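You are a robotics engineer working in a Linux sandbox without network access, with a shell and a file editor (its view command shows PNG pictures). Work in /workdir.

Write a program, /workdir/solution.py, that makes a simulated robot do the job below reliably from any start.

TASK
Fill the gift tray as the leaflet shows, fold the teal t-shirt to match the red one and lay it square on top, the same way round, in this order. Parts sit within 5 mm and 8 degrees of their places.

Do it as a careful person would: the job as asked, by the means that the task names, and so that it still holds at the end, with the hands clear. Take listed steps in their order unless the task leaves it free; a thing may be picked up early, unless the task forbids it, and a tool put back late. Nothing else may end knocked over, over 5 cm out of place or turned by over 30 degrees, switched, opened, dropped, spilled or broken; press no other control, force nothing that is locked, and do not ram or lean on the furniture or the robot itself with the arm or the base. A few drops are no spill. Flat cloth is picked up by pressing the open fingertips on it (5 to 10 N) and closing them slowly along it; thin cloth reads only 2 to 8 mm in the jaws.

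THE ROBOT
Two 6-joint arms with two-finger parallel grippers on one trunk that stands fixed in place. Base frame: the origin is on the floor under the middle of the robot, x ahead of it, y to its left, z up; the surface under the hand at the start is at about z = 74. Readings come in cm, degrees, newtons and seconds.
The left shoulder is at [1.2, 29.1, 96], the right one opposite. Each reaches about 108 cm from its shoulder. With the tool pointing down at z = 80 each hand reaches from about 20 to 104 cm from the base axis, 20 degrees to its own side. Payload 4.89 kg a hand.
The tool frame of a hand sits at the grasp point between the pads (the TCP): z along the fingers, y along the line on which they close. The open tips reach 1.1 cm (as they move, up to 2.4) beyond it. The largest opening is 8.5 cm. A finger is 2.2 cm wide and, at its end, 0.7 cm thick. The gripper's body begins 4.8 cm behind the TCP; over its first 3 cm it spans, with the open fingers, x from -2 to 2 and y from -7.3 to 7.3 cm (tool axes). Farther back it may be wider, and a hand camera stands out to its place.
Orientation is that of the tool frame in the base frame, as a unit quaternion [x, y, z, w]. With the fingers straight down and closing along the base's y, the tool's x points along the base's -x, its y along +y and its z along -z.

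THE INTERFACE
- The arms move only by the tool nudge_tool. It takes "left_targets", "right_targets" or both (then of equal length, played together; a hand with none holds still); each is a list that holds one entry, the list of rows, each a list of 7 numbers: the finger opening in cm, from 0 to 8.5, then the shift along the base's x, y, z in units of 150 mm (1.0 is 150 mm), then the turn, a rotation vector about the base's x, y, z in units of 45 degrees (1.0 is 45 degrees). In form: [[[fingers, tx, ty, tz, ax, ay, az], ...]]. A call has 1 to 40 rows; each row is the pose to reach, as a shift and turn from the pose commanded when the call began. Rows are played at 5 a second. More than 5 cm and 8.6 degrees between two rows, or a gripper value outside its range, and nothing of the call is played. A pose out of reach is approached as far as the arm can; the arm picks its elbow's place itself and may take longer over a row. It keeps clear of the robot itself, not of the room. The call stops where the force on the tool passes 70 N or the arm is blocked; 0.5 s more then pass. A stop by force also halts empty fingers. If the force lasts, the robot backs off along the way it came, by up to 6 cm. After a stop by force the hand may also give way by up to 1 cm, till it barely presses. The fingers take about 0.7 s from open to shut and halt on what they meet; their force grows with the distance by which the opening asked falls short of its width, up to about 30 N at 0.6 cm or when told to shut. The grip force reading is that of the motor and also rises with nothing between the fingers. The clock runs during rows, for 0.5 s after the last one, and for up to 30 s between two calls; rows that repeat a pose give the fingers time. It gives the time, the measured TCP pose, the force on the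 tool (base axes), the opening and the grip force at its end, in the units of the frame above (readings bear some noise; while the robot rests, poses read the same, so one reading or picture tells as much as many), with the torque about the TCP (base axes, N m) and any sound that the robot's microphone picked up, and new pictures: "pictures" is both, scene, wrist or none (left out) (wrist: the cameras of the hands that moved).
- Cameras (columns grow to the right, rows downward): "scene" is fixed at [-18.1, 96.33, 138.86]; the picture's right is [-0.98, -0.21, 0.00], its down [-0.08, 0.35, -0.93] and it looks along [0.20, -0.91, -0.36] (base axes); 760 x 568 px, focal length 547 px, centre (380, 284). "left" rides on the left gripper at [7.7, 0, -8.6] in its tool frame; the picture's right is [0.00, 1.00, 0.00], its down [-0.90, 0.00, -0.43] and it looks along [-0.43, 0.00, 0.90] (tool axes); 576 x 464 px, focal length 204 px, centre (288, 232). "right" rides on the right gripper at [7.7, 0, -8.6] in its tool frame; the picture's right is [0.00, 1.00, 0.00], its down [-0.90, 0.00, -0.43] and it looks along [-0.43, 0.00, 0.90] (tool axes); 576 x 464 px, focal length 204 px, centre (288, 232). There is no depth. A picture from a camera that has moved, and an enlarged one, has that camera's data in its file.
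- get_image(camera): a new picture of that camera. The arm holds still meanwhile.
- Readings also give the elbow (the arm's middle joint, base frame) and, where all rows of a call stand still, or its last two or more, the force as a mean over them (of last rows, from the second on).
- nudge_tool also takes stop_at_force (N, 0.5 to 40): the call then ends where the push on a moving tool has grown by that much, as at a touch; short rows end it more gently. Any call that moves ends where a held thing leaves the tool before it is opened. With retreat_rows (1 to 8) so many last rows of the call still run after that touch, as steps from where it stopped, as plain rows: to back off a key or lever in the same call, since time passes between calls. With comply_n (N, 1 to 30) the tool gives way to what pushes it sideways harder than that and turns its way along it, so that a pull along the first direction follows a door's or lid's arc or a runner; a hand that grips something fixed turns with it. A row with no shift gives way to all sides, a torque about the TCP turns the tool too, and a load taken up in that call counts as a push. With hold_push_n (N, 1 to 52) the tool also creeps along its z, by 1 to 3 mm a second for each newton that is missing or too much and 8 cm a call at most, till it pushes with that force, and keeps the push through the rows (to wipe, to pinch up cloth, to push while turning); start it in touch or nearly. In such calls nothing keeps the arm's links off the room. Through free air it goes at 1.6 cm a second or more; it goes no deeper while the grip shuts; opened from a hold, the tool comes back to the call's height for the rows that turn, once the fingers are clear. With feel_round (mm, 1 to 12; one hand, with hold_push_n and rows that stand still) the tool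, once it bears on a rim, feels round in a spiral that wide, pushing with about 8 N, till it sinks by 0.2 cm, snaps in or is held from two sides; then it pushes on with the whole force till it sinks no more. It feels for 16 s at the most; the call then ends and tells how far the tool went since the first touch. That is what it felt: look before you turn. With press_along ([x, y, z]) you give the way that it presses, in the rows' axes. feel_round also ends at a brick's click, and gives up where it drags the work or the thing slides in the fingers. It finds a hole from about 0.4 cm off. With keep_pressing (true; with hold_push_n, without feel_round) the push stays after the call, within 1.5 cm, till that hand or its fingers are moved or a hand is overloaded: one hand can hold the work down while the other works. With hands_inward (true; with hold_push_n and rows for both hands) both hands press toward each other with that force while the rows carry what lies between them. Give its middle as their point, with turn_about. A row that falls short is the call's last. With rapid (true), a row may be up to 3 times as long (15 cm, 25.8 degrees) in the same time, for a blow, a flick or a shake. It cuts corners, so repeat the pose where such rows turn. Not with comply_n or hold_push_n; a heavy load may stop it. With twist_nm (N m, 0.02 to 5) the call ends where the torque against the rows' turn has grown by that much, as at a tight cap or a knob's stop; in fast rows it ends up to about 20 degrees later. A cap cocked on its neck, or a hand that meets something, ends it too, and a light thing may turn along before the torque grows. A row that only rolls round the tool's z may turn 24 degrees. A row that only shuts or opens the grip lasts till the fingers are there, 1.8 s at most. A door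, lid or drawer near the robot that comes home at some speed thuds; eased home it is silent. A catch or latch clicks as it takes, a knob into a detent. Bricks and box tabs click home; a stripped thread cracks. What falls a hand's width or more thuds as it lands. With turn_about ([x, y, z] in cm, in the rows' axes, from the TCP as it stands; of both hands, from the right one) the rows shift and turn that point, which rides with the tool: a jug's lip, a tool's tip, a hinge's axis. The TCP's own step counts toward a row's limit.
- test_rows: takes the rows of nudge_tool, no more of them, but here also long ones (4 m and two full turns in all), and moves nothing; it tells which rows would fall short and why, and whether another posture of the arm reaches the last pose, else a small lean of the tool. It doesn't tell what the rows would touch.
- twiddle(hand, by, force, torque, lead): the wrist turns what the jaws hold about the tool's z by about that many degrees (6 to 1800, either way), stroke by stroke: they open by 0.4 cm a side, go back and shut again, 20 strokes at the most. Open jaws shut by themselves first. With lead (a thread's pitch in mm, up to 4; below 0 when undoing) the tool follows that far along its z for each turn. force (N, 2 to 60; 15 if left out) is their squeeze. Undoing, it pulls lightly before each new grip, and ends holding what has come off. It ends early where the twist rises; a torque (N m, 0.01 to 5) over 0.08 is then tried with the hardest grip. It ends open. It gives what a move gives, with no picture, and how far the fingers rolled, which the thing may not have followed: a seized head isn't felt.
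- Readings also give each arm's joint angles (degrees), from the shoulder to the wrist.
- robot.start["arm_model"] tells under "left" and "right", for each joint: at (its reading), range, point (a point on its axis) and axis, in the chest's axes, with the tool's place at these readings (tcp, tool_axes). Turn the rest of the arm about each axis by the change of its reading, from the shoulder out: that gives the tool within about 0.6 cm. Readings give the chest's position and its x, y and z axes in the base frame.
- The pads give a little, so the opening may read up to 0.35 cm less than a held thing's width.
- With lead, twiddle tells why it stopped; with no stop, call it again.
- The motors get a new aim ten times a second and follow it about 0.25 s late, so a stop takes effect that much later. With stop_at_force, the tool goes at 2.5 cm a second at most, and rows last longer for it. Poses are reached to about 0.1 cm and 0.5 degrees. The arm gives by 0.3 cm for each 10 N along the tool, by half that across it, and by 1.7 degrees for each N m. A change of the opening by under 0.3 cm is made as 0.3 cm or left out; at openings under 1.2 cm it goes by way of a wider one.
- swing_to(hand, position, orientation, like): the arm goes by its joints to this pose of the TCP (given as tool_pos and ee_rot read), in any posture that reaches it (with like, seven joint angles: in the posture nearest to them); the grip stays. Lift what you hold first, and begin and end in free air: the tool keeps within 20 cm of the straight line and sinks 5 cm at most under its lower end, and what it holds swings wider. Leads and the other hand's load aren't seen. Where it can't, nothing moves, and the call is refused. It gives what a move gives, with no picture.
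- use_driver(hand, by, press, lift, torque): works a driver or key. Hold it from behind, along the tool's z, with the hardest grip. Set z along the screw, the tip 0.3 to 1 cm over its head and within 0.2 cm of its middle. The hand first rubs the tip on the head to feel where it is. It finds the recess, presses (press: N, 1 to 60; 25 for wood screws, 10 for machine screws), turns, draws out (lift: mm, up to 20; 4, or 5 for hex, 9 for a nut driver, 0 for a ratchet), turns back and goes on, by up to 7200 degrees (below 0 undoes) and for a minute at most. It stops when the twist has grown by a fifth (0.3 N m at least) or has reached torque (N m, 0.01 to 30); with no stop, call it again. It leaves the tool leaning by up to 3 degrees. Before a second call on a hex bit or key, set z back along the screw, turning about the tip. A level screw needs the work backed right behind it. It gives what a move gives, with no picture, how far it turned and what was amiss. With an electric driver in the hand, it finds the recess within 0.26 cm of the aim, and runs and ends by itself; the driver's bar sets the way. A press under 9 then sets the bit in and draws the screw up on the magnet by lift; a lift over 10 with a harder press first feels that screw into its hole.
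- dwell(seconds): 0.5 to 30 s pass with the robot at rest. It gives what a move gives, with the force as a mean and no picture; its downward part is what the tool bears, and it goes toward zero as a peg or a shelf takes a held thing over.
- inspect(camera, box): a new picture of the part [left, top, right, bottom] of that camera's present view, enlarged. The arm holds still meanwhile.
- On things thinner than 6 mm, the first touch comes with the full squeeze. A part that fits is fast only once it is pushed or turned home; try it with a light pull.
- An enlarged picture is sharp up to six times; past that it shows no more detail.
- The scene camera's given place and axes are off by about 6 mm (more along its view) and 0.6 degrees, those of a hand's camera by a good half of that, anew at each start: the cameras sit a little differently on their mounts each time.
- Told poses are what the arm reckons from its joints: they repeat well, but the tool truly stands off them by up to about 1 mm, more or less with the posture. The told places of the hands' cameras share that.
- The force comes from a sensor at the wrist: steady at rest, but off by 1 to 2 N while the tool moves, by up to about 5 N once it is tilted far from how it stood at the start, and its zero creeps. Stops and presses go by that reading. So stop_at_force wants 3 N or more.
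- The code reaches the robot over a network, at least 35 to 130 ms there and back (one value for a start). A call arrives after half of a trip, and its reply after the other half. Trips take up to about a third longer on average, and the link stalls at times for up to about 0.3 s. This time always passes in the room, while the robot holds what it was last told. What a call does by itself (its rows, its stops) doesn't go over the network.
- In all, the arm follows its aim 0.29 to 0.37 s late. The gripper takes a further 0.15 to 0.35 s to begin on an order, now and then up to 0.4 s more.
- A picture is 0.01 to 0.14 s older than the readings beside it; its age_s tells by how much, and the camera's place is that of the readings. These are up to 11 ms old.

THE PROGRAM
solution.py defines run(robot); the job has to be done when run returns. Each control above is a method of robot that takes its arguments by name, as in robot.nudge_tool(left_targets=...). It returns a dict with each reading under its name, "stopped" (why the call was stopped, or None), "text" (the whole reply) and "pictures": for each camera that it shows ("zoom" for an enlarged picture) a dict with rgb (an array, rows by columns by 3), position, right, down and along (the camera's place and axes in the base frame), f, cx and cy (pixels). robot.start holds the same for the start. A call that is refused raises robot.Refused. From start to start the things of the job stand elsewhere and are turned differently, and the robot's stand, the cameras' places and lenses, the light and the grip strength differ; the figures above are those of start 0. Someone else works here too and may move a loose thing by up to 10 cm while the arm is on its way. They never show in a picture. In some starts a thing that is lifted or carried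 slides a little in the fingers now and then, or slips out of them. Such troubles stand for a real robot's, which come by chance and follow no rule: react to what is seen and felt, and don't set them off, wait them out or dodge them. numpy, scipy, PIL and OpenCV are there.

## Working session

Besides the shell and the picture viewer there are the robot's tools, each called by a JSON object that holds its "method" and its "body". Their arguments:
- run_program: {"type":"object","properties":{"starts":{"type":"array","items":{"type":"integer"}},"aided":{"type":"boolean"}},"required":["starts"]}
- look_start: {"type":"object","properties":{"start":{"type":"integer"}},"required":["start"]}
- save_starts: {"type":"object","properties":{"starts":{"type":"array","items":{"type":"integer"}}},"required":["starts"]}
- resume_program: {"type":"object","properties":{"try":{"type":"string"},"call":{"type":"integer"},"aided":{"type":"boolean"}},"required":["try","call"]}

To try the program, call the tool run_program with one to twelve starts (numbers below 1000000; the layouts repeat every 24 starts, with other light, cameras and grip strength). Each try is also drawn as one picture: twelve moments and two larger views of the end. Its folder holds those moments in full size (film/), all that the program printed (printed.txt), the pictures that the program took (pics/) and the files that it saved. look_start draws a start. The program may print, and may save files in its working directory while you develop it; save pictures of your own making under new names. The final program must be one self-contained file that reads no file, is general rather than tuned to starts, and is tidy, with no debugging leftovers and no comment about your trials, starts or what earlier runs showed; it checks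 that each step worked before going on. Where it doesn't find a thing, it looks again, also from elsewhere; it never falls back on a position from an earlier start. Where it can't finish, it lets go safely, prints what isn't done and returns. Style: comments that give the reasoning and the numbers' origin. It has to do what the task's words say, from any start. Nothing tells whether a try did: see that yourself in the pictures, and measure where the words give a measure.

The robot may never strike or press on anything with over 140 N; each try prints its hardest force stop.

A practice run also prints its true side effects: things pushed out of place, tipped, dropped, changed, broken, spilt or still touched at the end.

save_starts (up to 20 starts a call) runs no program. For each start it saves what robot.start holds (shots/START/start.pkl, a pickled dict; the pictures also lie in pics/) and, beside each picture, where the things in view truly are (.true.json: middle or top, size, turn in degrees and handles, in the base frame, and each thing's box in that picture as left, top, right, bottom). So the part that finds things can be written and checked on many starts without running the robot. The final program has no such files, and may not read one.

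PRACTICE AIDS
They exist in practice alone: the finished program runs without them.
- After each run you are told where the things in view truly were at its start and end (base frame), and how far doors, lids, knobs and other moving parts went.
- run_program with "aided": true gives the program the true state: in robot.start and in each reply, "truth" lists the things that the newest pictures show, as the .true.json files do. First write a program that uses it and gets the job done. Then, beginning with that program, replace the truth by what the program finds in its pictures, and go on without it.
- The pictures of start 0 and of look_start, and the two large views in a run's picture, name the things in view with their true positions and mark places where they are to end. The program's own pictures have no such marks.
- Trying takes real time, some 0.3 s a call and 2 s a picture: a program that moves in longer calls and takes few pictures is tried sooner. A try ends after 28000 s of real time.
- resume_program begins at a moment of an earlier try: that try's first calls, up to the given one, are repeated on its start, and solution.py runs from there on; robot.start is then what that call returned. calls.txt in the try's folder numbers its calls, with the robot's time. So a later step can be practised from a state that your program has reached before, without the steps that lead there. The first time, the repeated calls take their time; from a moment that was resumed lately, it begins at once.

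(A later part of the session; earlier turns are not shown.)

View /workdir/tmp/sheet_right0.png

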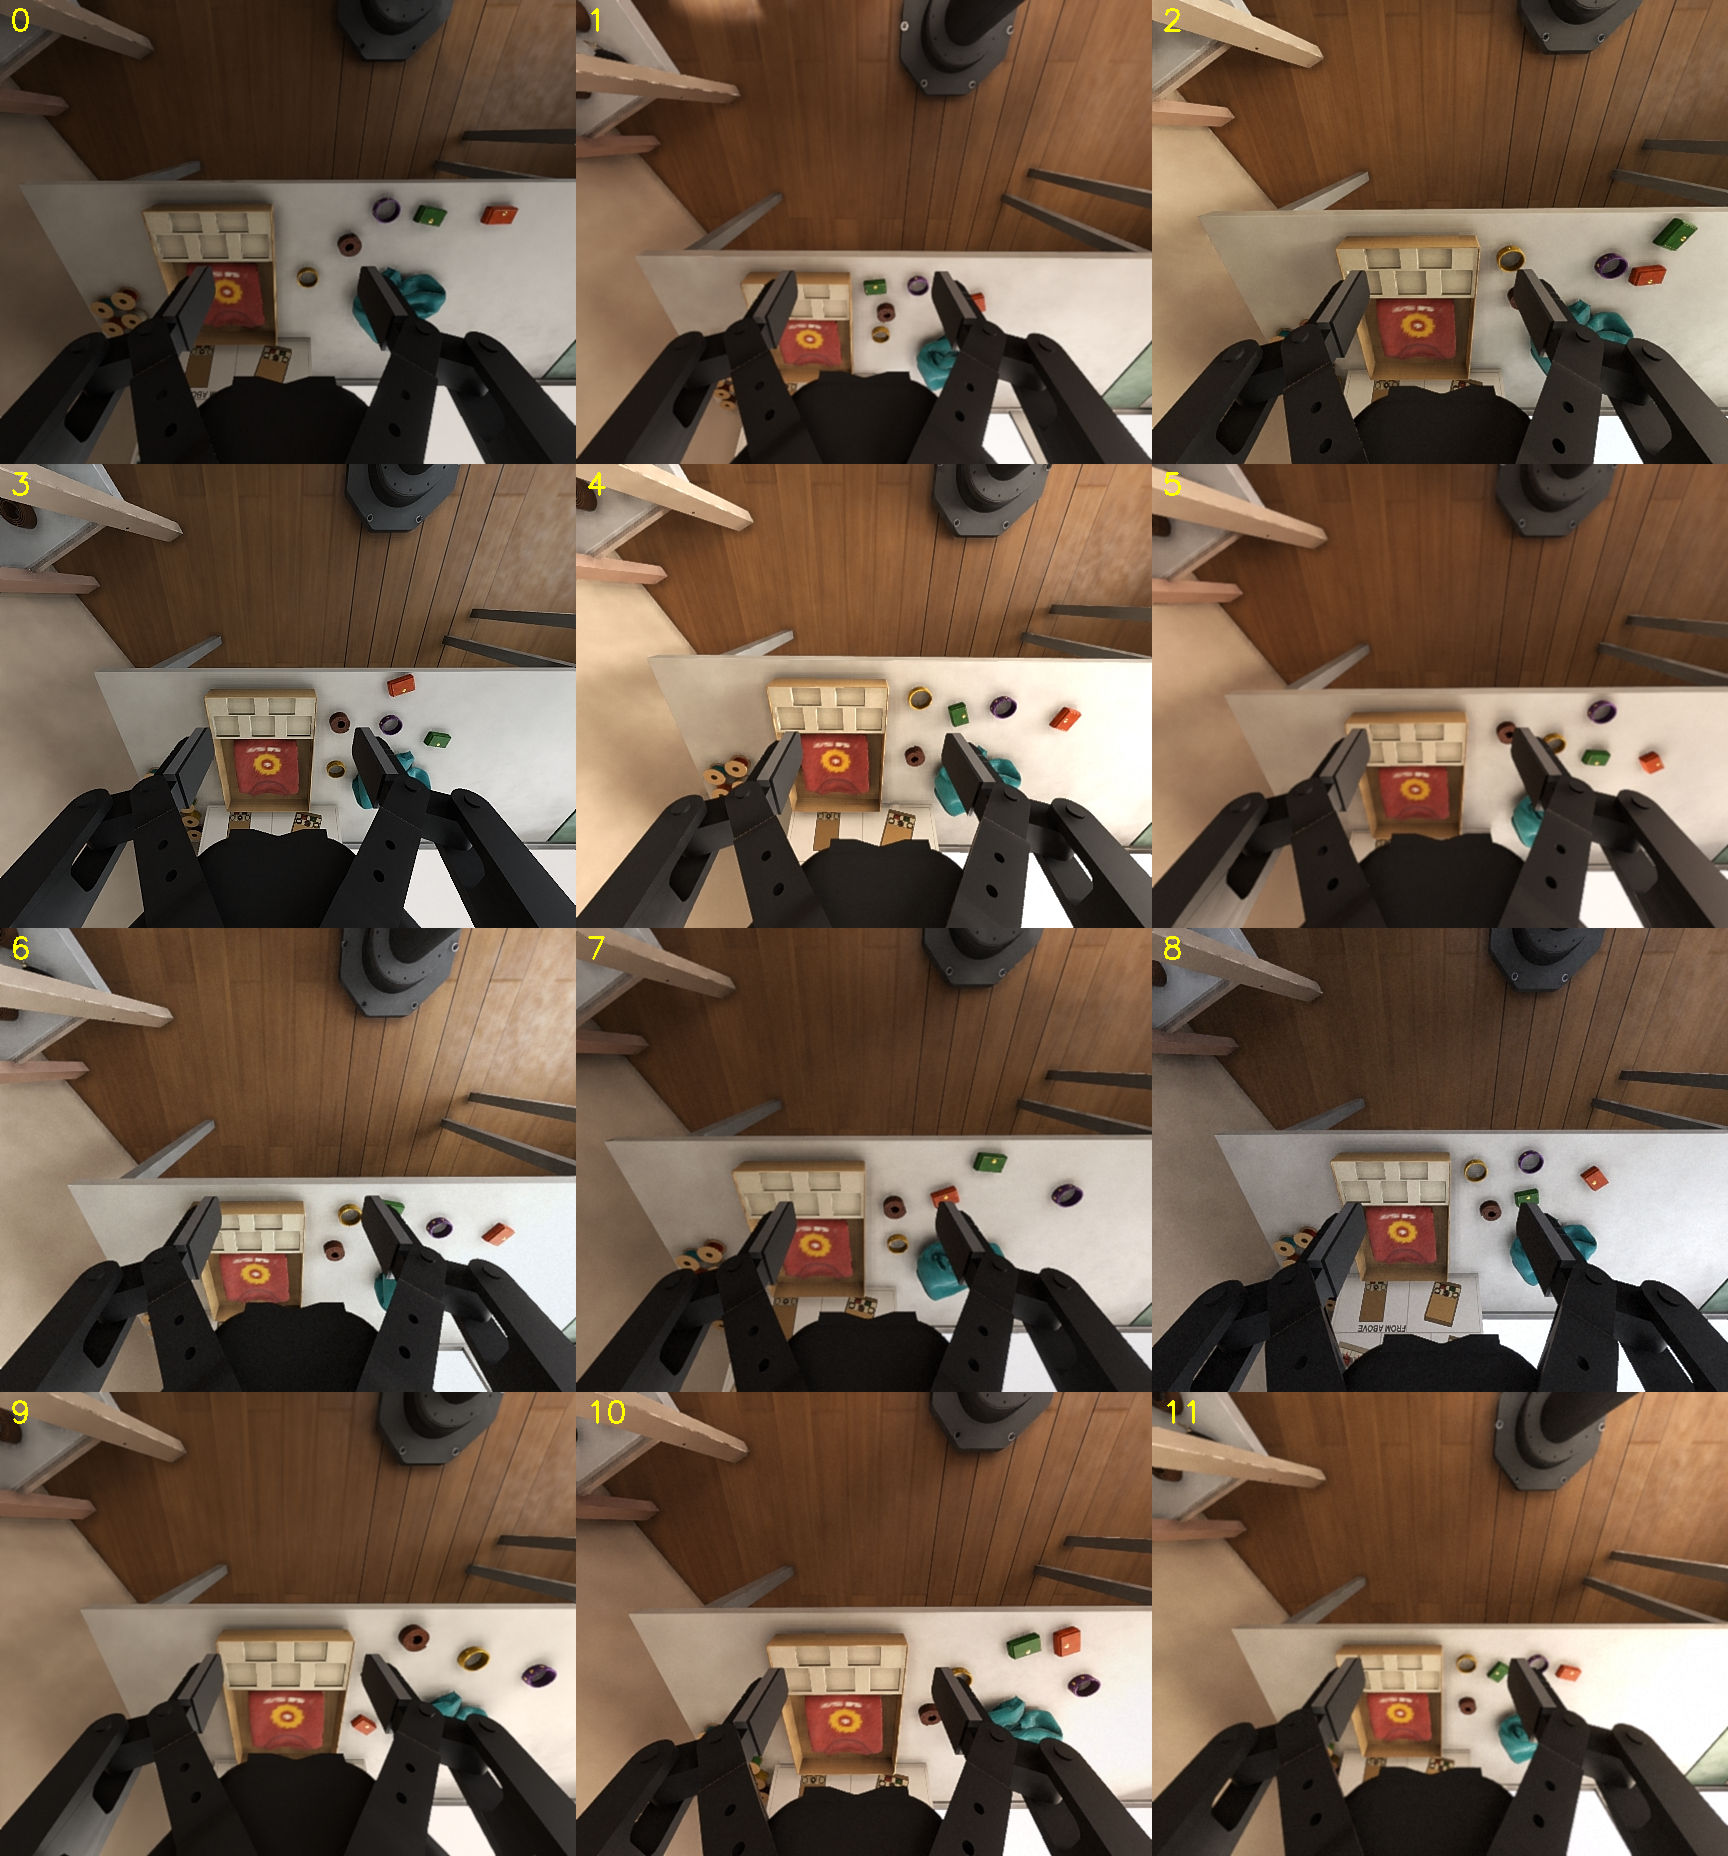

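View /workdir/tmp/sheet_scene0.png

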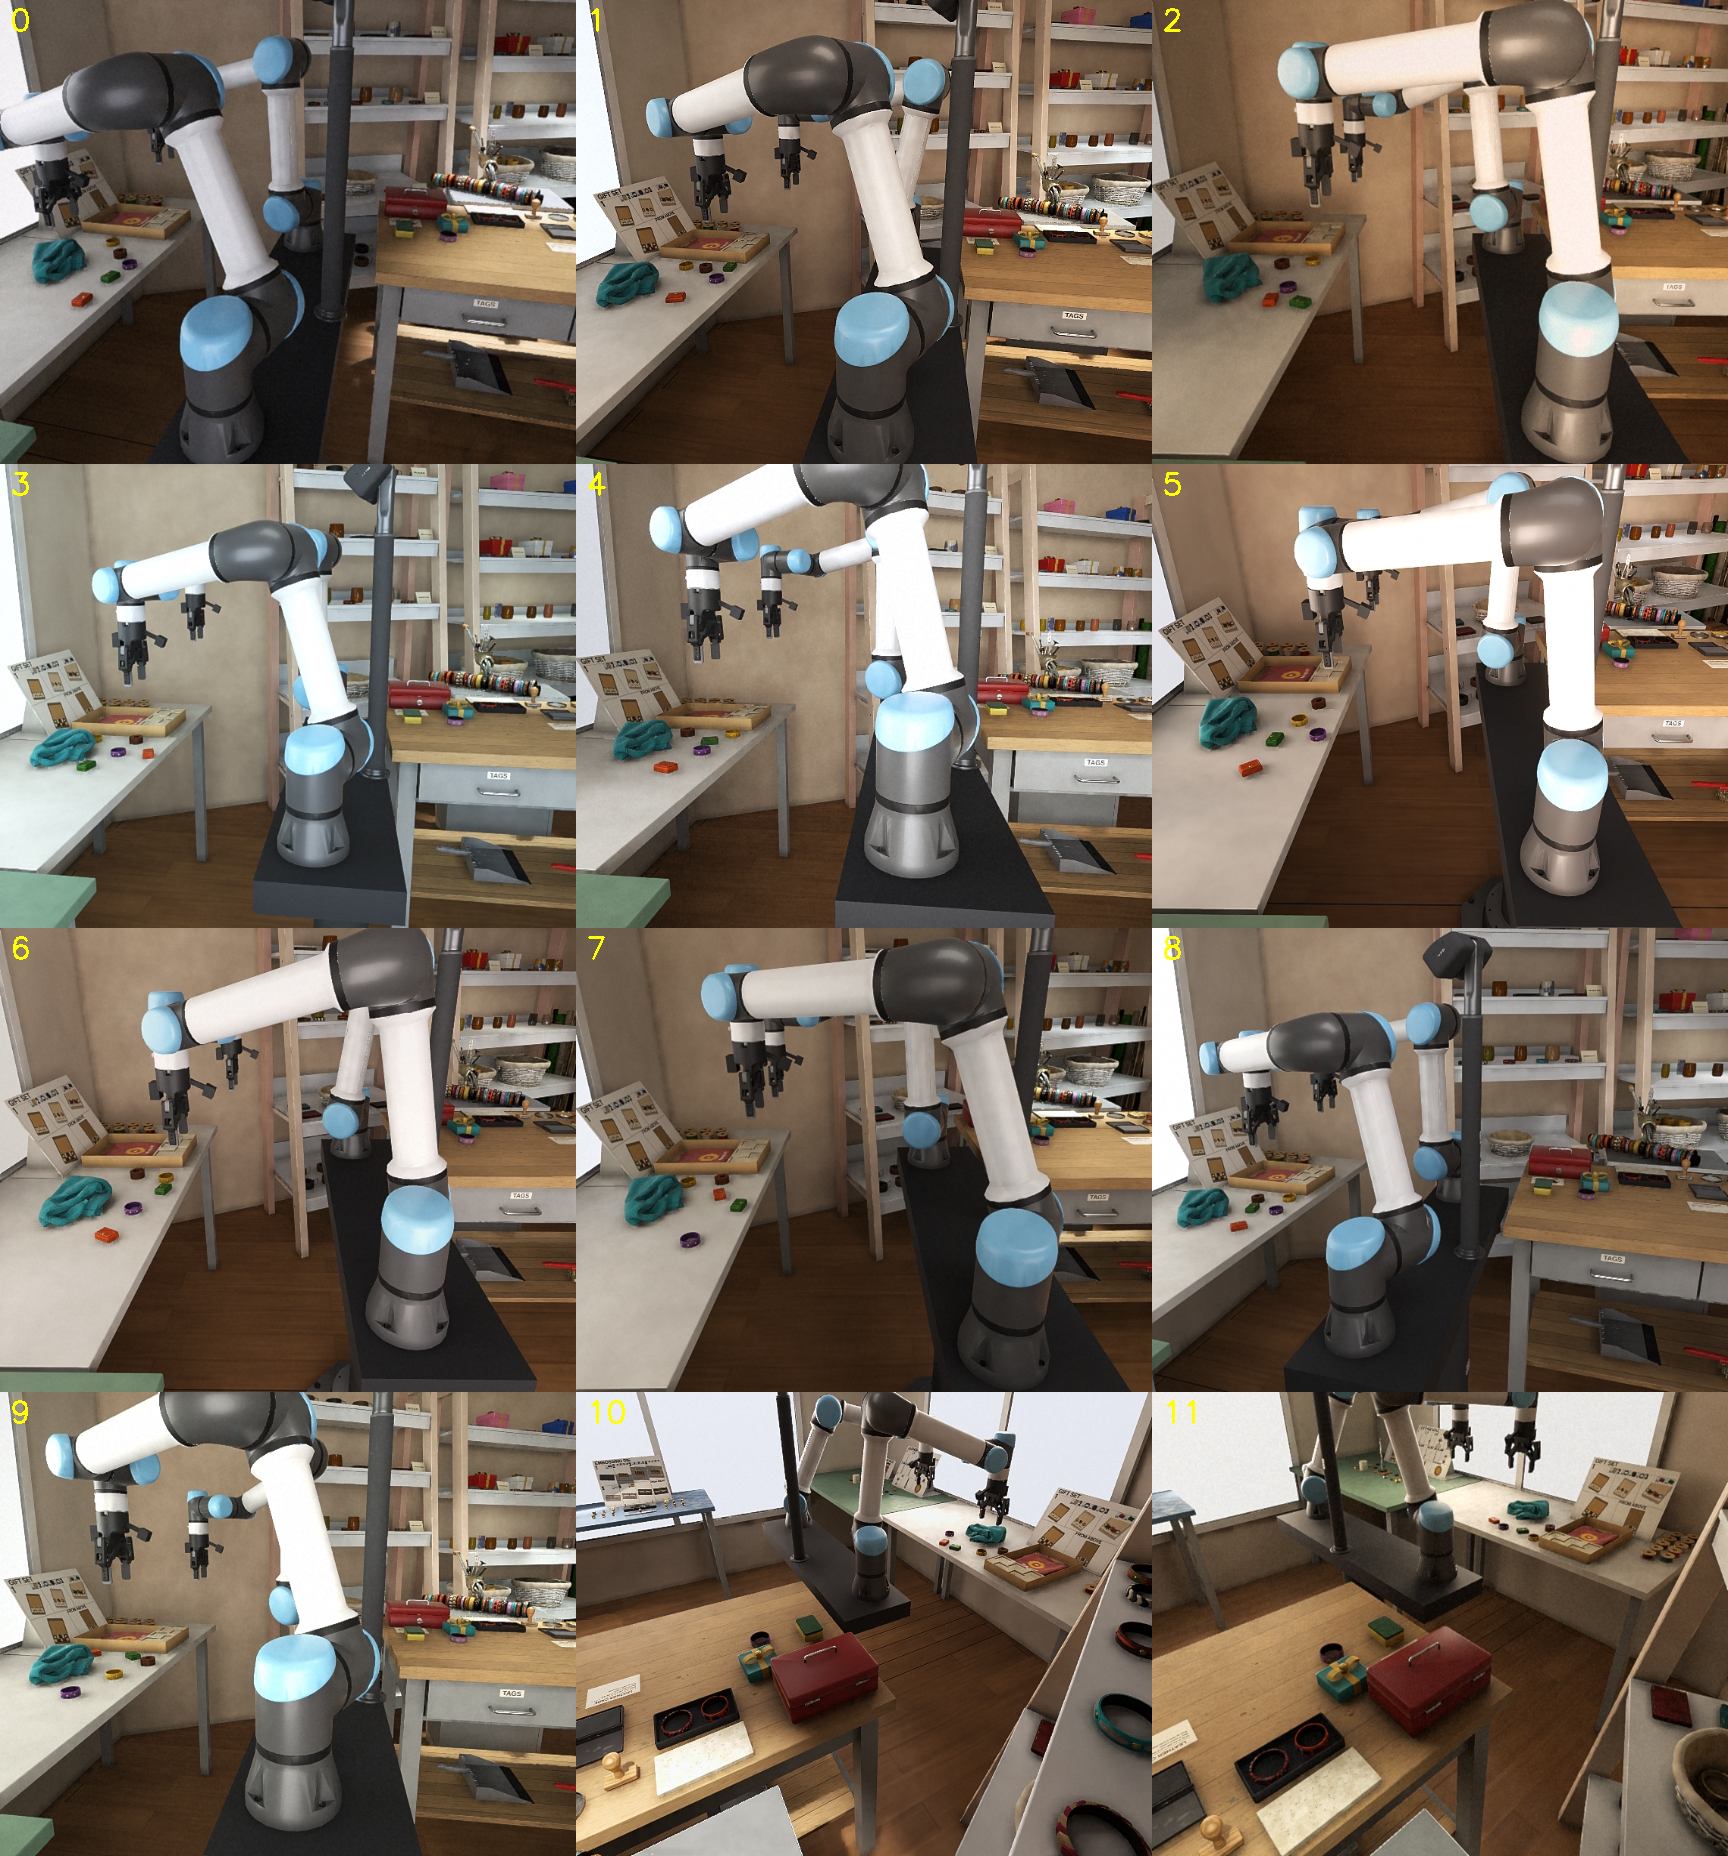

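```bash
cd /workdir; cat > tmp/crumple.py <<'E'
import json, numpy as np
for s in range(24):
    th={}
    for c in ['scene','left','right']:
        for t in json.load(open(f'shots/{s}/pics/000_{c}.true.json'))['things']:
            th[t['name']]=t
    t=th['teal t-shirt']
    c=np.array(t['centre']); n=np.array(t['neck'])-c
    a=np.arctan2(n[1],n[0]); R=np.array([[np.cos(a),np.sin(a)],[-np.sin(a),np.cos(a)]])
    print(s,c,round(np.degrees(a)),np.round(np.hypot(*n[:2]),1),[ (np.round(R@(np.array(o)-c)[:2],1).tolist(),o[2]) for o in t['own_corners']])
    if 'folded red t-shirt' in th and s<3: print(th['folded red t-shirt'])
E
python3 tmp/crumple.py
```

```text
0 [ 90.9 -16.9  77. ] 87 7.2 [([-0.5, 3.6], 74.1), ([5.0, 5.5], 74.2), ([0.9, 5.4], 76.3), ([1.7, -3.0], 74.1)]
1 [ 99.2 -12.5  77. ] 71 7.2 [([-0.6, 3.6], 74.1), ([4.9, 5.5], 74.2), ([0.8, 5.4], 76.3), ([1.6, -3.1], 74.1)]
2 [ 96.  -22.2  77. ] 75 7.2 [([-0.7, 3.6], 74.1), ([4.9, 5.5], 74.2), ([0.7, 5.4], 76.3), ([1.7, -3.1], 74.1)]
{'name': 'folded red t-shirt', 'centre': [94.0, -57.9, 75.4], 'size': [18.9, 22.9, 2.1], 'yaw': -90.0, 'tilt': 0, 'foot_top_z': [74.4, 76.5], 'box': [224, 298, 304, 360]}
3 [ 97.4 -18.6  77. ] 49 7.2 [([-0.6, 3.6], 74.1), ([4.9, 5.5], 74.2), ([0.7, 5.4], 76.3), ([1.6, -3.0], 74.1)]
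4 [ 92.9 -22.1  77. ] 71 7.2 [([-0.6, 3.6], 74.1), ([4.9, 5.5], 74.2), ([0.7, 5.4], 76.3), ([1.6, -3.1], 74.1)]
5 [100.8 -17.3  77. ] 65 7.2 [([-0.6, 3.6], 74.1), ([5.0, 5.5], 74.2), ([0.9, 5.4], 76.3), ([1.6, -3.0], 74.1)]
6 [ 94.6 -11.1  77. ] 44 7.1 [([-0.6, 3.7], 74.1), ([5.0, 5.5], 74.2), ([0.9, 5.5], 76.3), ([1.6, -3.0], 74.1)]
7 [ 97.8 -23.4  77. ] 66 7.2 [([-0.6, 3.6], 74.1), ([5.0, 5.6], 74.2), ([0.8, 5.4], 76.3), ([1.6, -3.0], 74.1)]
8 [ 97.8 -14.4  77. ] 79 7.1 [([-0.6, 3.6], 74.1), ([4.9, 5.6], 74.2), ([0.7, 5.5], 76.3), ([1.6, -2.9], 74.1)]
9 [ 90.4 -22.4  77. ] 66 7.2 [([-0.6, 3.7], 74.1), ([5.0, 5.5], 74.2), ([0.8, 5.4], 76.3), ([1.6, -3.0], 74.1)]
10 [ 96.  -15.6  77. ] 70 7.2 [([-0.6, 3.6], 74.1), ([4.9, 5.4], 74.2), ([0.8, 5.4], 76.3), ([1.6, -3.0], 74.1)]
11 [ 93.8 -19.5  77. ] 76 7.2 [([-0.6, 3.7], 74.1), ([5.0, 5.5], 74.2), ([0.8, 5.5], 76.3), ([1.6, -3.0], 74.1)]
12 [ 95.1 -25.4  77. ] 77 7.3 [([-0.5, 3.6], 74.1), ([5.0, 5.5], 74.2), ([0.8, 5.4], 76.3), ([1.6, -3.0], 74.1)]
13 [ 93.2 -23.6  77. ] 55 7.2 [([-0.6, 3.6], 74.1), ([4.9, 5.5], 74.2), ([0.8, 5.4], 76.3), ([1.6, -3.0], 74.1)]
14 [ 91.6 -22.4  77. ] 65 7.2 [([-0.6, 3.6], 74.1), ([5.0, 5.5], 74.2), ([0.9, 5.4], 76.3), ([1.6, -3.0], 74.1)]
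15 [ 92.3 -21.9  77. ] 83 7.2 [([-0.6, 3.7], 74.1), ([5.0, 5.5], 74.2), ([0.8, 5.4], 76.3), ([1.5, -3.0], 74.1)]
16 [ 92.5 -19.9  77. ] 48 7.2 [([-0.6, 3.6], 74.1), ([5.0, 5.5], 74.2), ([0.8, 5.4], 76.3), ([1.7, -3.1], 74.1)]
17 [ 91.4 -22.8  77. ] 75 7.2 [([-0.7, 3.6], 74.1), ([4.9, 5.5], 74.2), ([0.7, 5.4], 76.3), ([1.6, -3.1], 74.1)]
18 [ 96.7 -14.7  77. ] 69 7.2 [([-0.6, 3.6], 74.1), ([5.0, 5.5], 74.2), ([0.8, 5.4], 76.3), ([1.6, -3.0], 74.1)]
19 [ 88.1 -18.3  77. ] 62 7.1 [([-0.6, 3.6], 74.2), ([5.0, 5.4], 74.2), ([0.8, 5.4], 76.3), ([1.6, -3.1], 74.1)]
20 [ 95.1 -27.9  77. ] 59 7.2 [([-0.5, 3.6], 74.1), ([5.0, 5.4], 74.2), ([0.9, 5.4], 76.3), ([1.6, -3.0], 74.1)]
21 [ 93.4 -18.5  77. ] 56 7.2 [([-0.6, 3.6], 74.1), ([4.9, 5.4], 74.2), ([0.7, 5.4], 76.3), ([1.6, -3.1], 74.1)]
22 [ 92.9 -25.6  77. ] 63 7.2 [([-0.6, 3.6], 74.1), ([5.0, 5.5], 74.2), ([0.8, 5.4], 76.3), ([1.5, -3.0], 74.1)]
23 [ 99.2 -17.5  77. ] 78 7.2 [([-0.7, 3.5], 74.1), ([5.0, 5.5], 74.2), ([0.8, 5.4], 76.3), ([1.6, -3.0], 74.1)]
```

{"method": "look_start", "body": {"start": 10}}

```text
t: 0.0
left_tool_pos: [64.46, 5.0, 101.37]
left_ee_rot: [0.001, 1.0, 0.0, 0.0]
left_ft_force: [0.0, 0.0, 0.0]
left_ft_torque: [0.0, 0.0, 0.0]
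left_opening: 8.52
left_grip_force: 0.1
left_joint angles: [21.1, 27.3, 0.0, 74.7, 102.1, 90.0, 21.1]
left_elbow: [24.0, 34.29, 133.8]
right_tool_pos: [58.68, -48.72, 100.66]
right_ee_rot: [0.0, 1.0, 0.0, -0.001]
right_ft_force: [0.0, 0.0, 0.0]
right_ft_torque: [0.0, 0.0, 0.0]
right_opening: 8.52
right_grip_force: 0.0
right_joint angles: [-21.8, 6.2, 0.0, 103.7, 109.9, 90.1, -21.8]
right_elbow: [10.49, -43.09, 138.22]
chest position: [-0.0, 0.02, 95.99]
chest axes: [[1.0, -0.0004, 0.0], [0.0004, 1.0, 0.0], [0.0, 0.0, 1.0]]
pictures: runs/003_start10/pics/000_scene.png, runs/003_start10/pics/000_right.png, runs/003_start10/pics/000_left.png
```

```bash
cd /workdir; mkdir -p dev; cat > dev/lib0.py <<'E'
import numpy as np, cv2, pickle, time
from scipy.spatial.transform import Rotation as Rot

DOWN = Rot.from_quat([0, 1, 0, 0])
def tool_rot(yaw=0., pitch=0., roll=0.):
    """fingers down; pitch>0 swings the fingers towards the hand's forward (+x at yaw 0)"""
    return Rot.from_euler('z', yaw, degrees=True) * Rot.from_euler('y', -pitch, degrees=True) * Rot.from_euler('x', roll, degrees=True) * DOWN

class Rig:
    def __init__(s, robot):
        s.r = robot; s.last = robot.start; s.n = 0
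        s.grip = {h: float(np.clip(robot.start[h + '_opening'], 0, 8.5)) for h in ('left', 'right')}
        s.log = []
    def pos(s, h): return np.array(s.last[h + '_tool_pos'], float)
    def rot(s, h): return Rot.from_quat(s.last[h + '_ee_rot'])
    def force(s, h): return np.array(s.last[h + '_ft_force'], float)
    def opening(s, h): return s.last[h + '_opening']
    def call(s, name, **kw):
        o = getattr(s.r, name)(**kw)
        if 'left_tool_pos' in o: s.last = o
        return o
    def play(s, paths, **kw):
        """paths: {hand: [(pos, rot, grip), ...]} absolute"""
        n = max(len(p) for p in paths.values())
        o = None
        for a in range(0, n, 40):
            args = {}
            for h, p in paths.items():
                p = list(p) + [p[-1]] * (n - len(p))
                p0, r0 = s.pos(h), s.rot(h)
                args[h + '_targets'] = [[[float(g)] + ((np.array(q) - p0) / 15).tolist() + (np.degrees((r * r0.inv()).as_rotvec()) / 45).tolist() for q, r, g in p[a:a + 40]]]
                s.grip[h] = p[min(n, a + 40) - 1][2]
            o = s.call('nudge_tool', **args, **kw)
            if o['stopped']:
                print('  stopped:', o['stopped']); break
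        return o
    def move(s, goals, step=4.0, turn=7.5, hold=0, **kw):
        """goals: {hand: (pos|None, rot|None, grip|None)} or {hand: [several]}"""
        goals = {h: (g if isinstance(g, list) else [g]) for h, g in goals.items()}
        cur = {h: (s.pos(h), s.rot(h), s.grip[h]) for h in goals}
        paths = {h: [] for h in goals}
        for k in range(max(len(g) for g in goals.values())):
            tg = {}
            for h, g in goals.items():
                p, r, o = g[min(k, len(g) - 1)]
                tg[h] = (cur[h][0] if p is None else np.array(p, float), cur[h][1] if r is None else r, cur[h][2] if o is None else o)
            n = max(int(np.ceil(max(np.linalg.norm(tg[h][0] - cur[h][0]) / step, np.degrees((tg[h][1] * cur[h][1].inv()).magnitude()) / turn, 1))) for h in goals)
            for h in goals:
                rv = (tg[h][1] * cur[h][1].inv()).as_rotvec()
                for i in range(1, n + 1):
                    f = i / n
                    paths[h].append((cur[h][0] + f * (tg[h][0] - cur[h][0]), Rot.from_rotvec(rv * f) * cur[h][1], tg[h][2]))
            cur = tg
        for h in goals: paths[h] += [paths[h][-1]] * hold
        return s.play(paths, **kw)
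    def snap(s, cam, tag='', box=None):
        o = s.call('get_image', camera=cam) if box is None else s.call('inspect', camera=cam, box=[int(b) for b in box])
        p = o['pictures'][cam if box is None else 'zoom']
        s.n += 1
        name = f'{s.n:03d}_{tag}_{cam}'
        pickle.dump(dict(p, truth=o.get('truth'), reading={k: v for k, v in s.last.items() if k not in ('pictures', 'text')}), open(name + '.pkl', 'wb'))
        cv2.imwrite(name + '.png', p['rgb'][:, :, ::-1])
        return p
    def show(s, tag=''):
        l = s.last
        print(tag, 't', l['t'], *[f"| {h[0]} {l[h+'_tool_pos']} F{l[h+'_ft_force']} o{l[h+'_opening']} g{l[h+'_grip_force']}" for h in ('left', 'right')])
E
cat > dev/e1.py <<'E'
def run(robot):
    g = Rig(robot)
    t0 = time.time()
    o = g.move({'right': ([78, -56, 108], tool_rot(0, 50), None), 'left': ([80, 5, 115], tool_rot(0, -10), None)})
    print(o['text']); print(o.keys())
    g.snap('right', 'leaf')
    p = g.snap('right', 'leafz', [188, 100, 388, 300]); print({k: (v.shape if k == 'rgb' else v) for k, v in p.items()})
    p = g.snap('right', 'leafz', [138, 50, 438, 350]); print({k: (v.shape if k == 'rgb' else v) for k, v in p.items()})
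    p = g.snap('left', 'full', [0, 0, 576, 464]); print({k: (v.shape if k == 'rgb' else v) for k, v in p.items()})
    g.snap('left', 'table')
    g.move({'right': ([90, -57, 100], tool_rot(0, 0), None)}); g.show()
    g.snap('right', 'tray')
    g.snap('right', 'trayz', [138, 0, 438, 300])
    g.move({'right': ([92, -20, 100], tool_rot(0, 0), None), 'left': ([80, 30, 110], tool_rot(0, 0), None)}); g.show()
    g.snap('right', 'heap')
    g.snap('right', 'heapz', [188, 60, 388, 260])
    g.snap('left', 'tableleft')
    g.snap('scene', 'end')
    print('real', time.time() - t0)
E
cat dev/lib0.py dev/e1.py > solution.py
```

```text
(no output)
```

{"method": "run_program", "body": {"starts": [0], "aided": true}}

```text
start 0: the program ran to its end; ended at 8 s after 14 calls; force stops 0; side effects: none; picture: runs/004_start0/film.png
truly, at the start (base frame, cm): gift bracelet middle [82.8, -37.7, 74.9], turned 4.0 degrees; coiled leather strap middle [73.6, -28.7, 75.1], turned -12.0 degrees; gift bracelet middle [65.6, -22.0, 74.9], turned 4.0 degrees; coin purse middle [66.9, -12.6, 74.9], turned 79.0 degrees; coin purse middle [66.8, 1.8, 74.9], turned -89.0 degrees; teal t-shirt middle [90.9, -16.9, 77.0], its own corners (two of the hem, then the upper outer ends) [[87.3, -17.2, 74.1], [85.7, -11.6, 74.2], [85.6, -15.7, 76.3], [94.0, -15.4, 74.1]], the middle of its top edge [91.3, -9.7, 74.3], 21% lying open; card gift tray middle [83.5, -58.0, 76.2], turned -90.0 degrees
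truly, at the end (base frame, cm): gift bracelet middle [82.8, -37.7, 74.9], turned 4.0 degrees; coiled leather strap middle [73.6, -28.7, 75.1], turned -12.0 degrees; gift bracelet middle [65.6, -22.0, 74.9], turned 4.0 degrees; coin purse middle [66.9, -12.6, 74.9], turned 79.0 degrees; coin purse middle [66.8, 1.8, 74.9], turned -89.0 degrees; teal t-shirt middle [90.9, -16.9, 77.0], its own corners (two of the hem, then the upper outer ends) [[87.3, -17.2, 74.1], [85.7, -11.6, 74.2], [85.6, -15.7, 76.3], [94.0, -15.4, 74.1]], the middle of its top edge [91.3, -9.7, 74.3], 21% lying open; folded red t-shirt middle [89.0, -57.9, 75.4], turned -90.0 degrees; leaflet middle [114.9, -57.0, 87.3], turned -90.0 degrees
 [76.16, 5.32, 111.6]
left_ee_rot: [0.0, 0.998, -0.003, -0.063]
left_ft_force: [1.0, 0.3, 0.4]
left_ft_torque: [-0.05, 0.14, 0.0]
left_opening: 8.5
left_grip_force: 0.0
left_joint angles: [17.1, 59.4, 0.0, 1.4, 54.0, 87.6, 17.0]
left_elbow: [40.7, 30.58, 117.7]
left hand out of reach, approached as far as the arm can: row 6 (row 6: joint 3 at its end (1 is at the shoulder); short by 2.2 cm and 1.0 degrees)
right_tool_pos: [75.22, -54.03, 107.83]
right_ee_rot: [-0.001, 0.931, -0.001, 0.364]
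right_ft_force: [-1.1, 0.3, 0.5]
right_ft_torque: [-0.03, -0.05, -0.05]
right_opening: 8.5
right_grip_force: 0.1
right_joint angles: [-27.1, 13.5, 0.0, 103.9, 156.9, 72.1, -20.8]
right_elbow: [15.19, -45.92, 137.31]
left joints allow a turn about the tool's z of: [190.0, -150.0]
right joints allow a turn about the tool's z of: [190.0, -150.0]
chest position: [0.0, 0.03, 96.0]
chest axes: [[1.0, 0.0, 0.0], [0.0, 1.0, -0.0001], [0.0, 0.0001, 1.0]]
dict_keys(['stopped', 'text', 't', 'left_tool_pos', 'left_ee_rot', 'left_ft_force', 'left_ft_torque', 'left_opening', 'left_grip_force', 'left_joint angles', 'left_elbow', 'left hand out of reach, approached as far as the arm can', 'right_tool_pos', 'right_ee_rot', 'right_ft_force', 'right_ft_torque', 'right_opening', 'right_grip_force', 'right_joint angles', 'right_elbow', "left joints allow a turn about the tool's z of", "right joints allow a turn about the tool's z of", 'chest position', 'chest axes', 'truth', 'pictures'])
{'position': array([ 63.76, -54.1 , 108.97]), 'right': array([-4.0e-04,  1.0e+00, -4.2e-03]), 'down': array([0.3698, 0.004 , 0.9291]), 'along': array([ 0.9291, -0.0013, -0.3698]), 'f': 473.8, 'cx': 288.0, 'cy': 306.2, 'age_s': 0.077, 'rgb': (464, 576, 3)}
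{'position': array([ 63.77, -54.09, 108.95]), 'right': array([-3.0e-04,  1.0e+00, -4.3e-03]), 'down': array([0.3695, 0.0041, 0.9293]), 'along': array([ 0.9293, -0.0014, -0.3695]), 'f': 315.8, 'cx': 288.0, 'cy': 281.5, 'age_s': 0.09, 'rgb': (464, 576, 3)}
{'position': array([ 69.61,   5.41, 121.13]), 'right': array([-0.    ,  1.    , -0.0049]), 'down': array([0.9499, 0.0016, 0.3127]), 'along': array([ 0.3127, -0.0046, -0.9499]), 'f': 204.2, 'cx': 288.0, 'cy': 232.0, 'age_s': 0.092, 'rgb': (464, 576, 3)}
 t 4.3 | l [76.11, 5.36, 111.65] F[0.5, -0.3, 0.3] o8.5 g0.1 | r [90.02, -56.93, 100.05] F[-0.5, 0.2, 0.2] o8.5 g0.1
 t 8.0 | l [80.03, 29.85, 109.98] F[0.3, -0.1, -0.1] o8.5 g0.1 | r [91.76, -22.58, 99.88] F[0.2, -0.2, 0.2] o8.5 g0.0
real 14.773607015609741
```

```bash
cd /workdir; ls runs/004_start0 runs/004_start0/*/; cat runs/004_start0/calls.txt; head -c 1500 runs/004_start0/printed.txt
```

```text
runs/004_start0:
001_leaf_right.pkl
001_leaf_right.png
002_leafz_right.pkl
002_leafz_right.png
003_leafz_right.pkl
003_leafz_right.png
004_full_left.pkl
004_full_left.png
005_table_left.pkl
005_table_left.png
006_tray_right.pkl
006_tray_right.png
007_trayz_right.pkl
007_trayz_right.png
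008_heap_right.pkl
008_heap_right.png
009_heapz_right.pkl
009_heapz_right.png
010_tableleft_left.pkl
010_tableleft_left.png
011_end_scene.pkl
011_end_scene.png
calls.txt
film
film.png
pics
printed.txt
solution.py

runs/004_start0/film/:
00_0s.png
01_0s.png
02_8s.png
03_8s.png
04_8s.png
05_8s.png
06_8s.png
07_8s.png
08_8s.png
09_8s.png
10_8s.png
11_8s.png

runs/004_start0/pics/:
000_left.json
000_left.png
000_right.json
000_right.png
000_scene.json
000_scene.png
002_right.json
002_right.png
003_zoom.json
003_zoom.png
004_zoom.json
004_zoom.png
005_zoom.json
005_zoom.png
006_left.json
006_left.png
008_right.json
008_right.png
009_zoom.json
009_zoom.png
012_right.json
012_right.png
013_zoom.json
013_zoom.png
014_left.json
014_left.png
015_scene.json
015_scene.png
1 2.0 s nudge_tool
2 2.0 s get_image
3 2.1 s inspect
4 2.2 s inspect
5 2.3 s inspect
6 2.3 s get_image
7 4.3 s nudge_tool
8 4.3 s get_image
9 4.4 s inspect
10 8.0 s nudge_tool
11 8.1 s get_image
12 8.1 s inspect
13 8.2 s get_image
14 8.3 s get_image
t: 2.0
left_tool_pos: [76.16, 5.32, 111.6]
left_ee_rot: [0.0, 0.998, -0.003, -0.063]
left_ft_force: [1.0, 0.3, 0.4]
left_ft_torque: [-0.05, 0.14, 0.0]
left_opening: 8.5
left_grip_force: 0.0
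left_joint angles: [17.1, 59.4, 0.0, 1.4, 54.0, 87.6, 17.0]
left_elbow: [40.7, 30.58, 117.7]
left hand out of reach, approached as far as the arm can: row 6 (row 6: joint 3 at its end (1 is at the shoulder); short by 2.2 cm and 1.0 degrees)
right_tool_pos: [75.22, -54.03, 107.83]
right_ee_rot: [-0.001, 0.931, -0.001, 0.364]
right_ft_force: [-1.1, 0.3, 0.5]
right_ft_torque: [-0.03, -0.05, -0.05]
right_opening: 8.5
right_grip_force: 0.1
right_joint angles: [-27.1, 13.5, 0.0, 103.9, 156.9, 72.1, -20.8]
right_elbow: [15.19, -45.92, 137.31]
left joints allow a turn about the tool's z of: [190.0, -150.0]
right joints allow a turn about the tool's z of: [190.0, -150.0]
chest position: [0.0, 0.03, 96.0]
chest axes: [[1.0, 0.0, 0.0], [0.0, 1.0, -0.0001], [0.0, 0.0001, 1.0]]
dict_keys(['stopped', 'text', 't', 'left_tool_pos', 'left_ee_rot', 'left_ft_force', 'left_ft_torque', 'left_opening', 'left_grip_force', 'left_joint angles', 'left_elbow', 'left hand out of reach, approached as far as the arm can', 'right_tool_pos', 'right_ee_rot', 'right_ft_force', 'right_ft_torque', 'right_opening', 'right_grip_force', 'right_joint angles', 'right_elbow', "left joints allow a turn about the tool's z of", "right joints allow a turn about the tool's z of", 'chest position', 'chest axes', 'truth', 'pictures'])
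{'
```

```bash
cd /workdir; cat > dev/mont.py <<'E'
import sys, cv2, numpy as np
out, ncol, scale = sys.argv[1], int(sys.argv[2]), float(sys.argv[3])
ims=[]
for f in sys.argv[4:]:
    im=cv2.imread(f); 
    if not ims: W,H=int(im.shape[1]*scale),int(im.shape[0]*scale)
    im=cv2.resize(im,(W,H),interpolation=cv2.INTER_AREA if im.shape[1]>W else cv2.INTER_CUBIC)
    cv2.putText(im,'/'.join(f.split('/')[-2:])[:-4][-34:],(4,14),0,0.45,(0,255,255),1); ims.append(im)
while len(ims)%ncol: ims.append(np.zeros_like(ims[0]))
cv2.imwrite(out,np.vstack([np.hstack(ims[i:i+ncol]) for i in range(0,len(ims),ncol)]))
E
cd runs/004_start0; python3 ../../dev/mont.py ../../tmp/m.png 3 1 001*.png 002*.png 005*.png 006*.png 007*.png 009*.png
```

```text
(no output)
```

View /workdir/tmp/m.png

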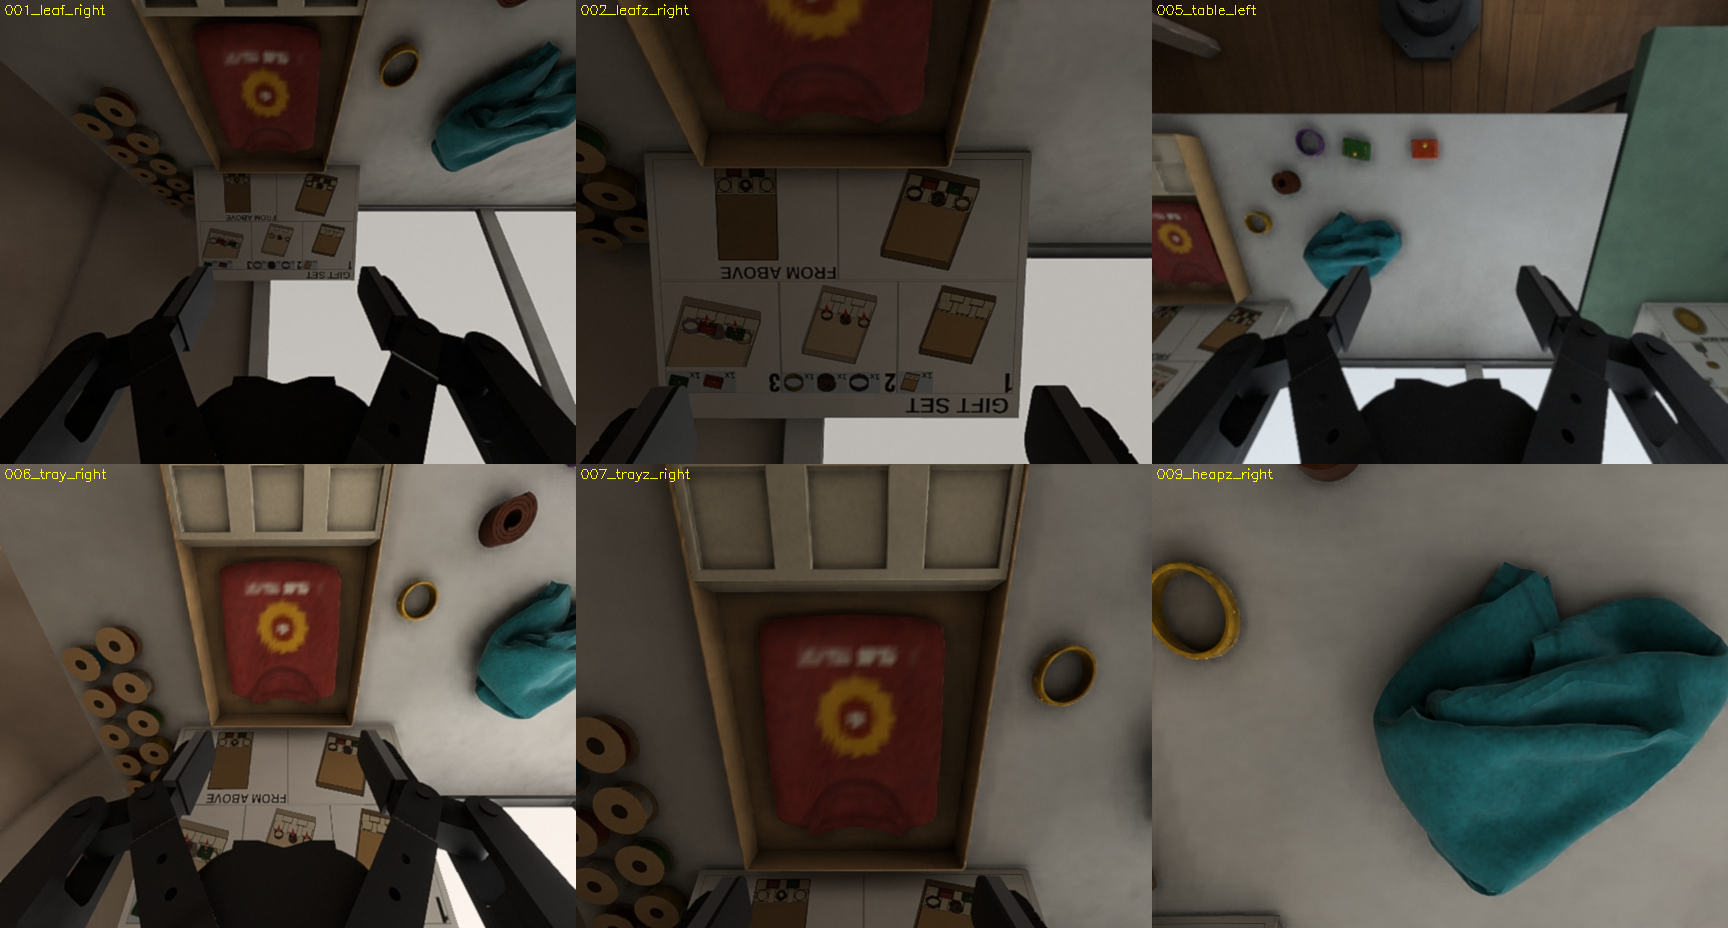

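```bash
cd /workdir; cat > dev/e2.py <<'E'
def proj(p, X):
    d = np.atleast_2d(X) - p['position']
    z = d @ p['along']
    return np.stack([p['cx'] + p['f'] * (d @ p['right']) / z, p['cy'] + p['f'] * (d @ p['down']) / z], -1)
def run(robot):
    g = Rig(robot)
    o = g.move({'right': ([88, -56, 104], tool_rot(0, 45), None)}, hold=2); g.show(); print(o['text'])
    p = g.snap('right', 'leaf')
    L = [t for t in g.last.get('truth', []) if t['name'] == 'leaflet']
    print(g.last.get('truth'))
    c = np.array(L[0]['centre'])
    def z(tag, dy, dz, w):
        X = c + [dz * np.tan(np.radians(20)), dy, dz]
        u = proj(p, X)[0]; d = (X - p['position']) @ p['along']; r = w / d * p['f']
        g.snap('right', tag, [u[0] - r, u[1] - r * .8, u[0] + r, u[1] + r * .8])
    z('all', 0, 0, 22)
    z('above', -9, -6, 8); z('iso', 9, -6, 8); z('s2', 0, 6, 7); z('s3', -12, 6, 7); z('s1', 12, 6, 7)
E
cat dev/lib0.py dev/e2.py > solution.py
```

```text
(no output)
```

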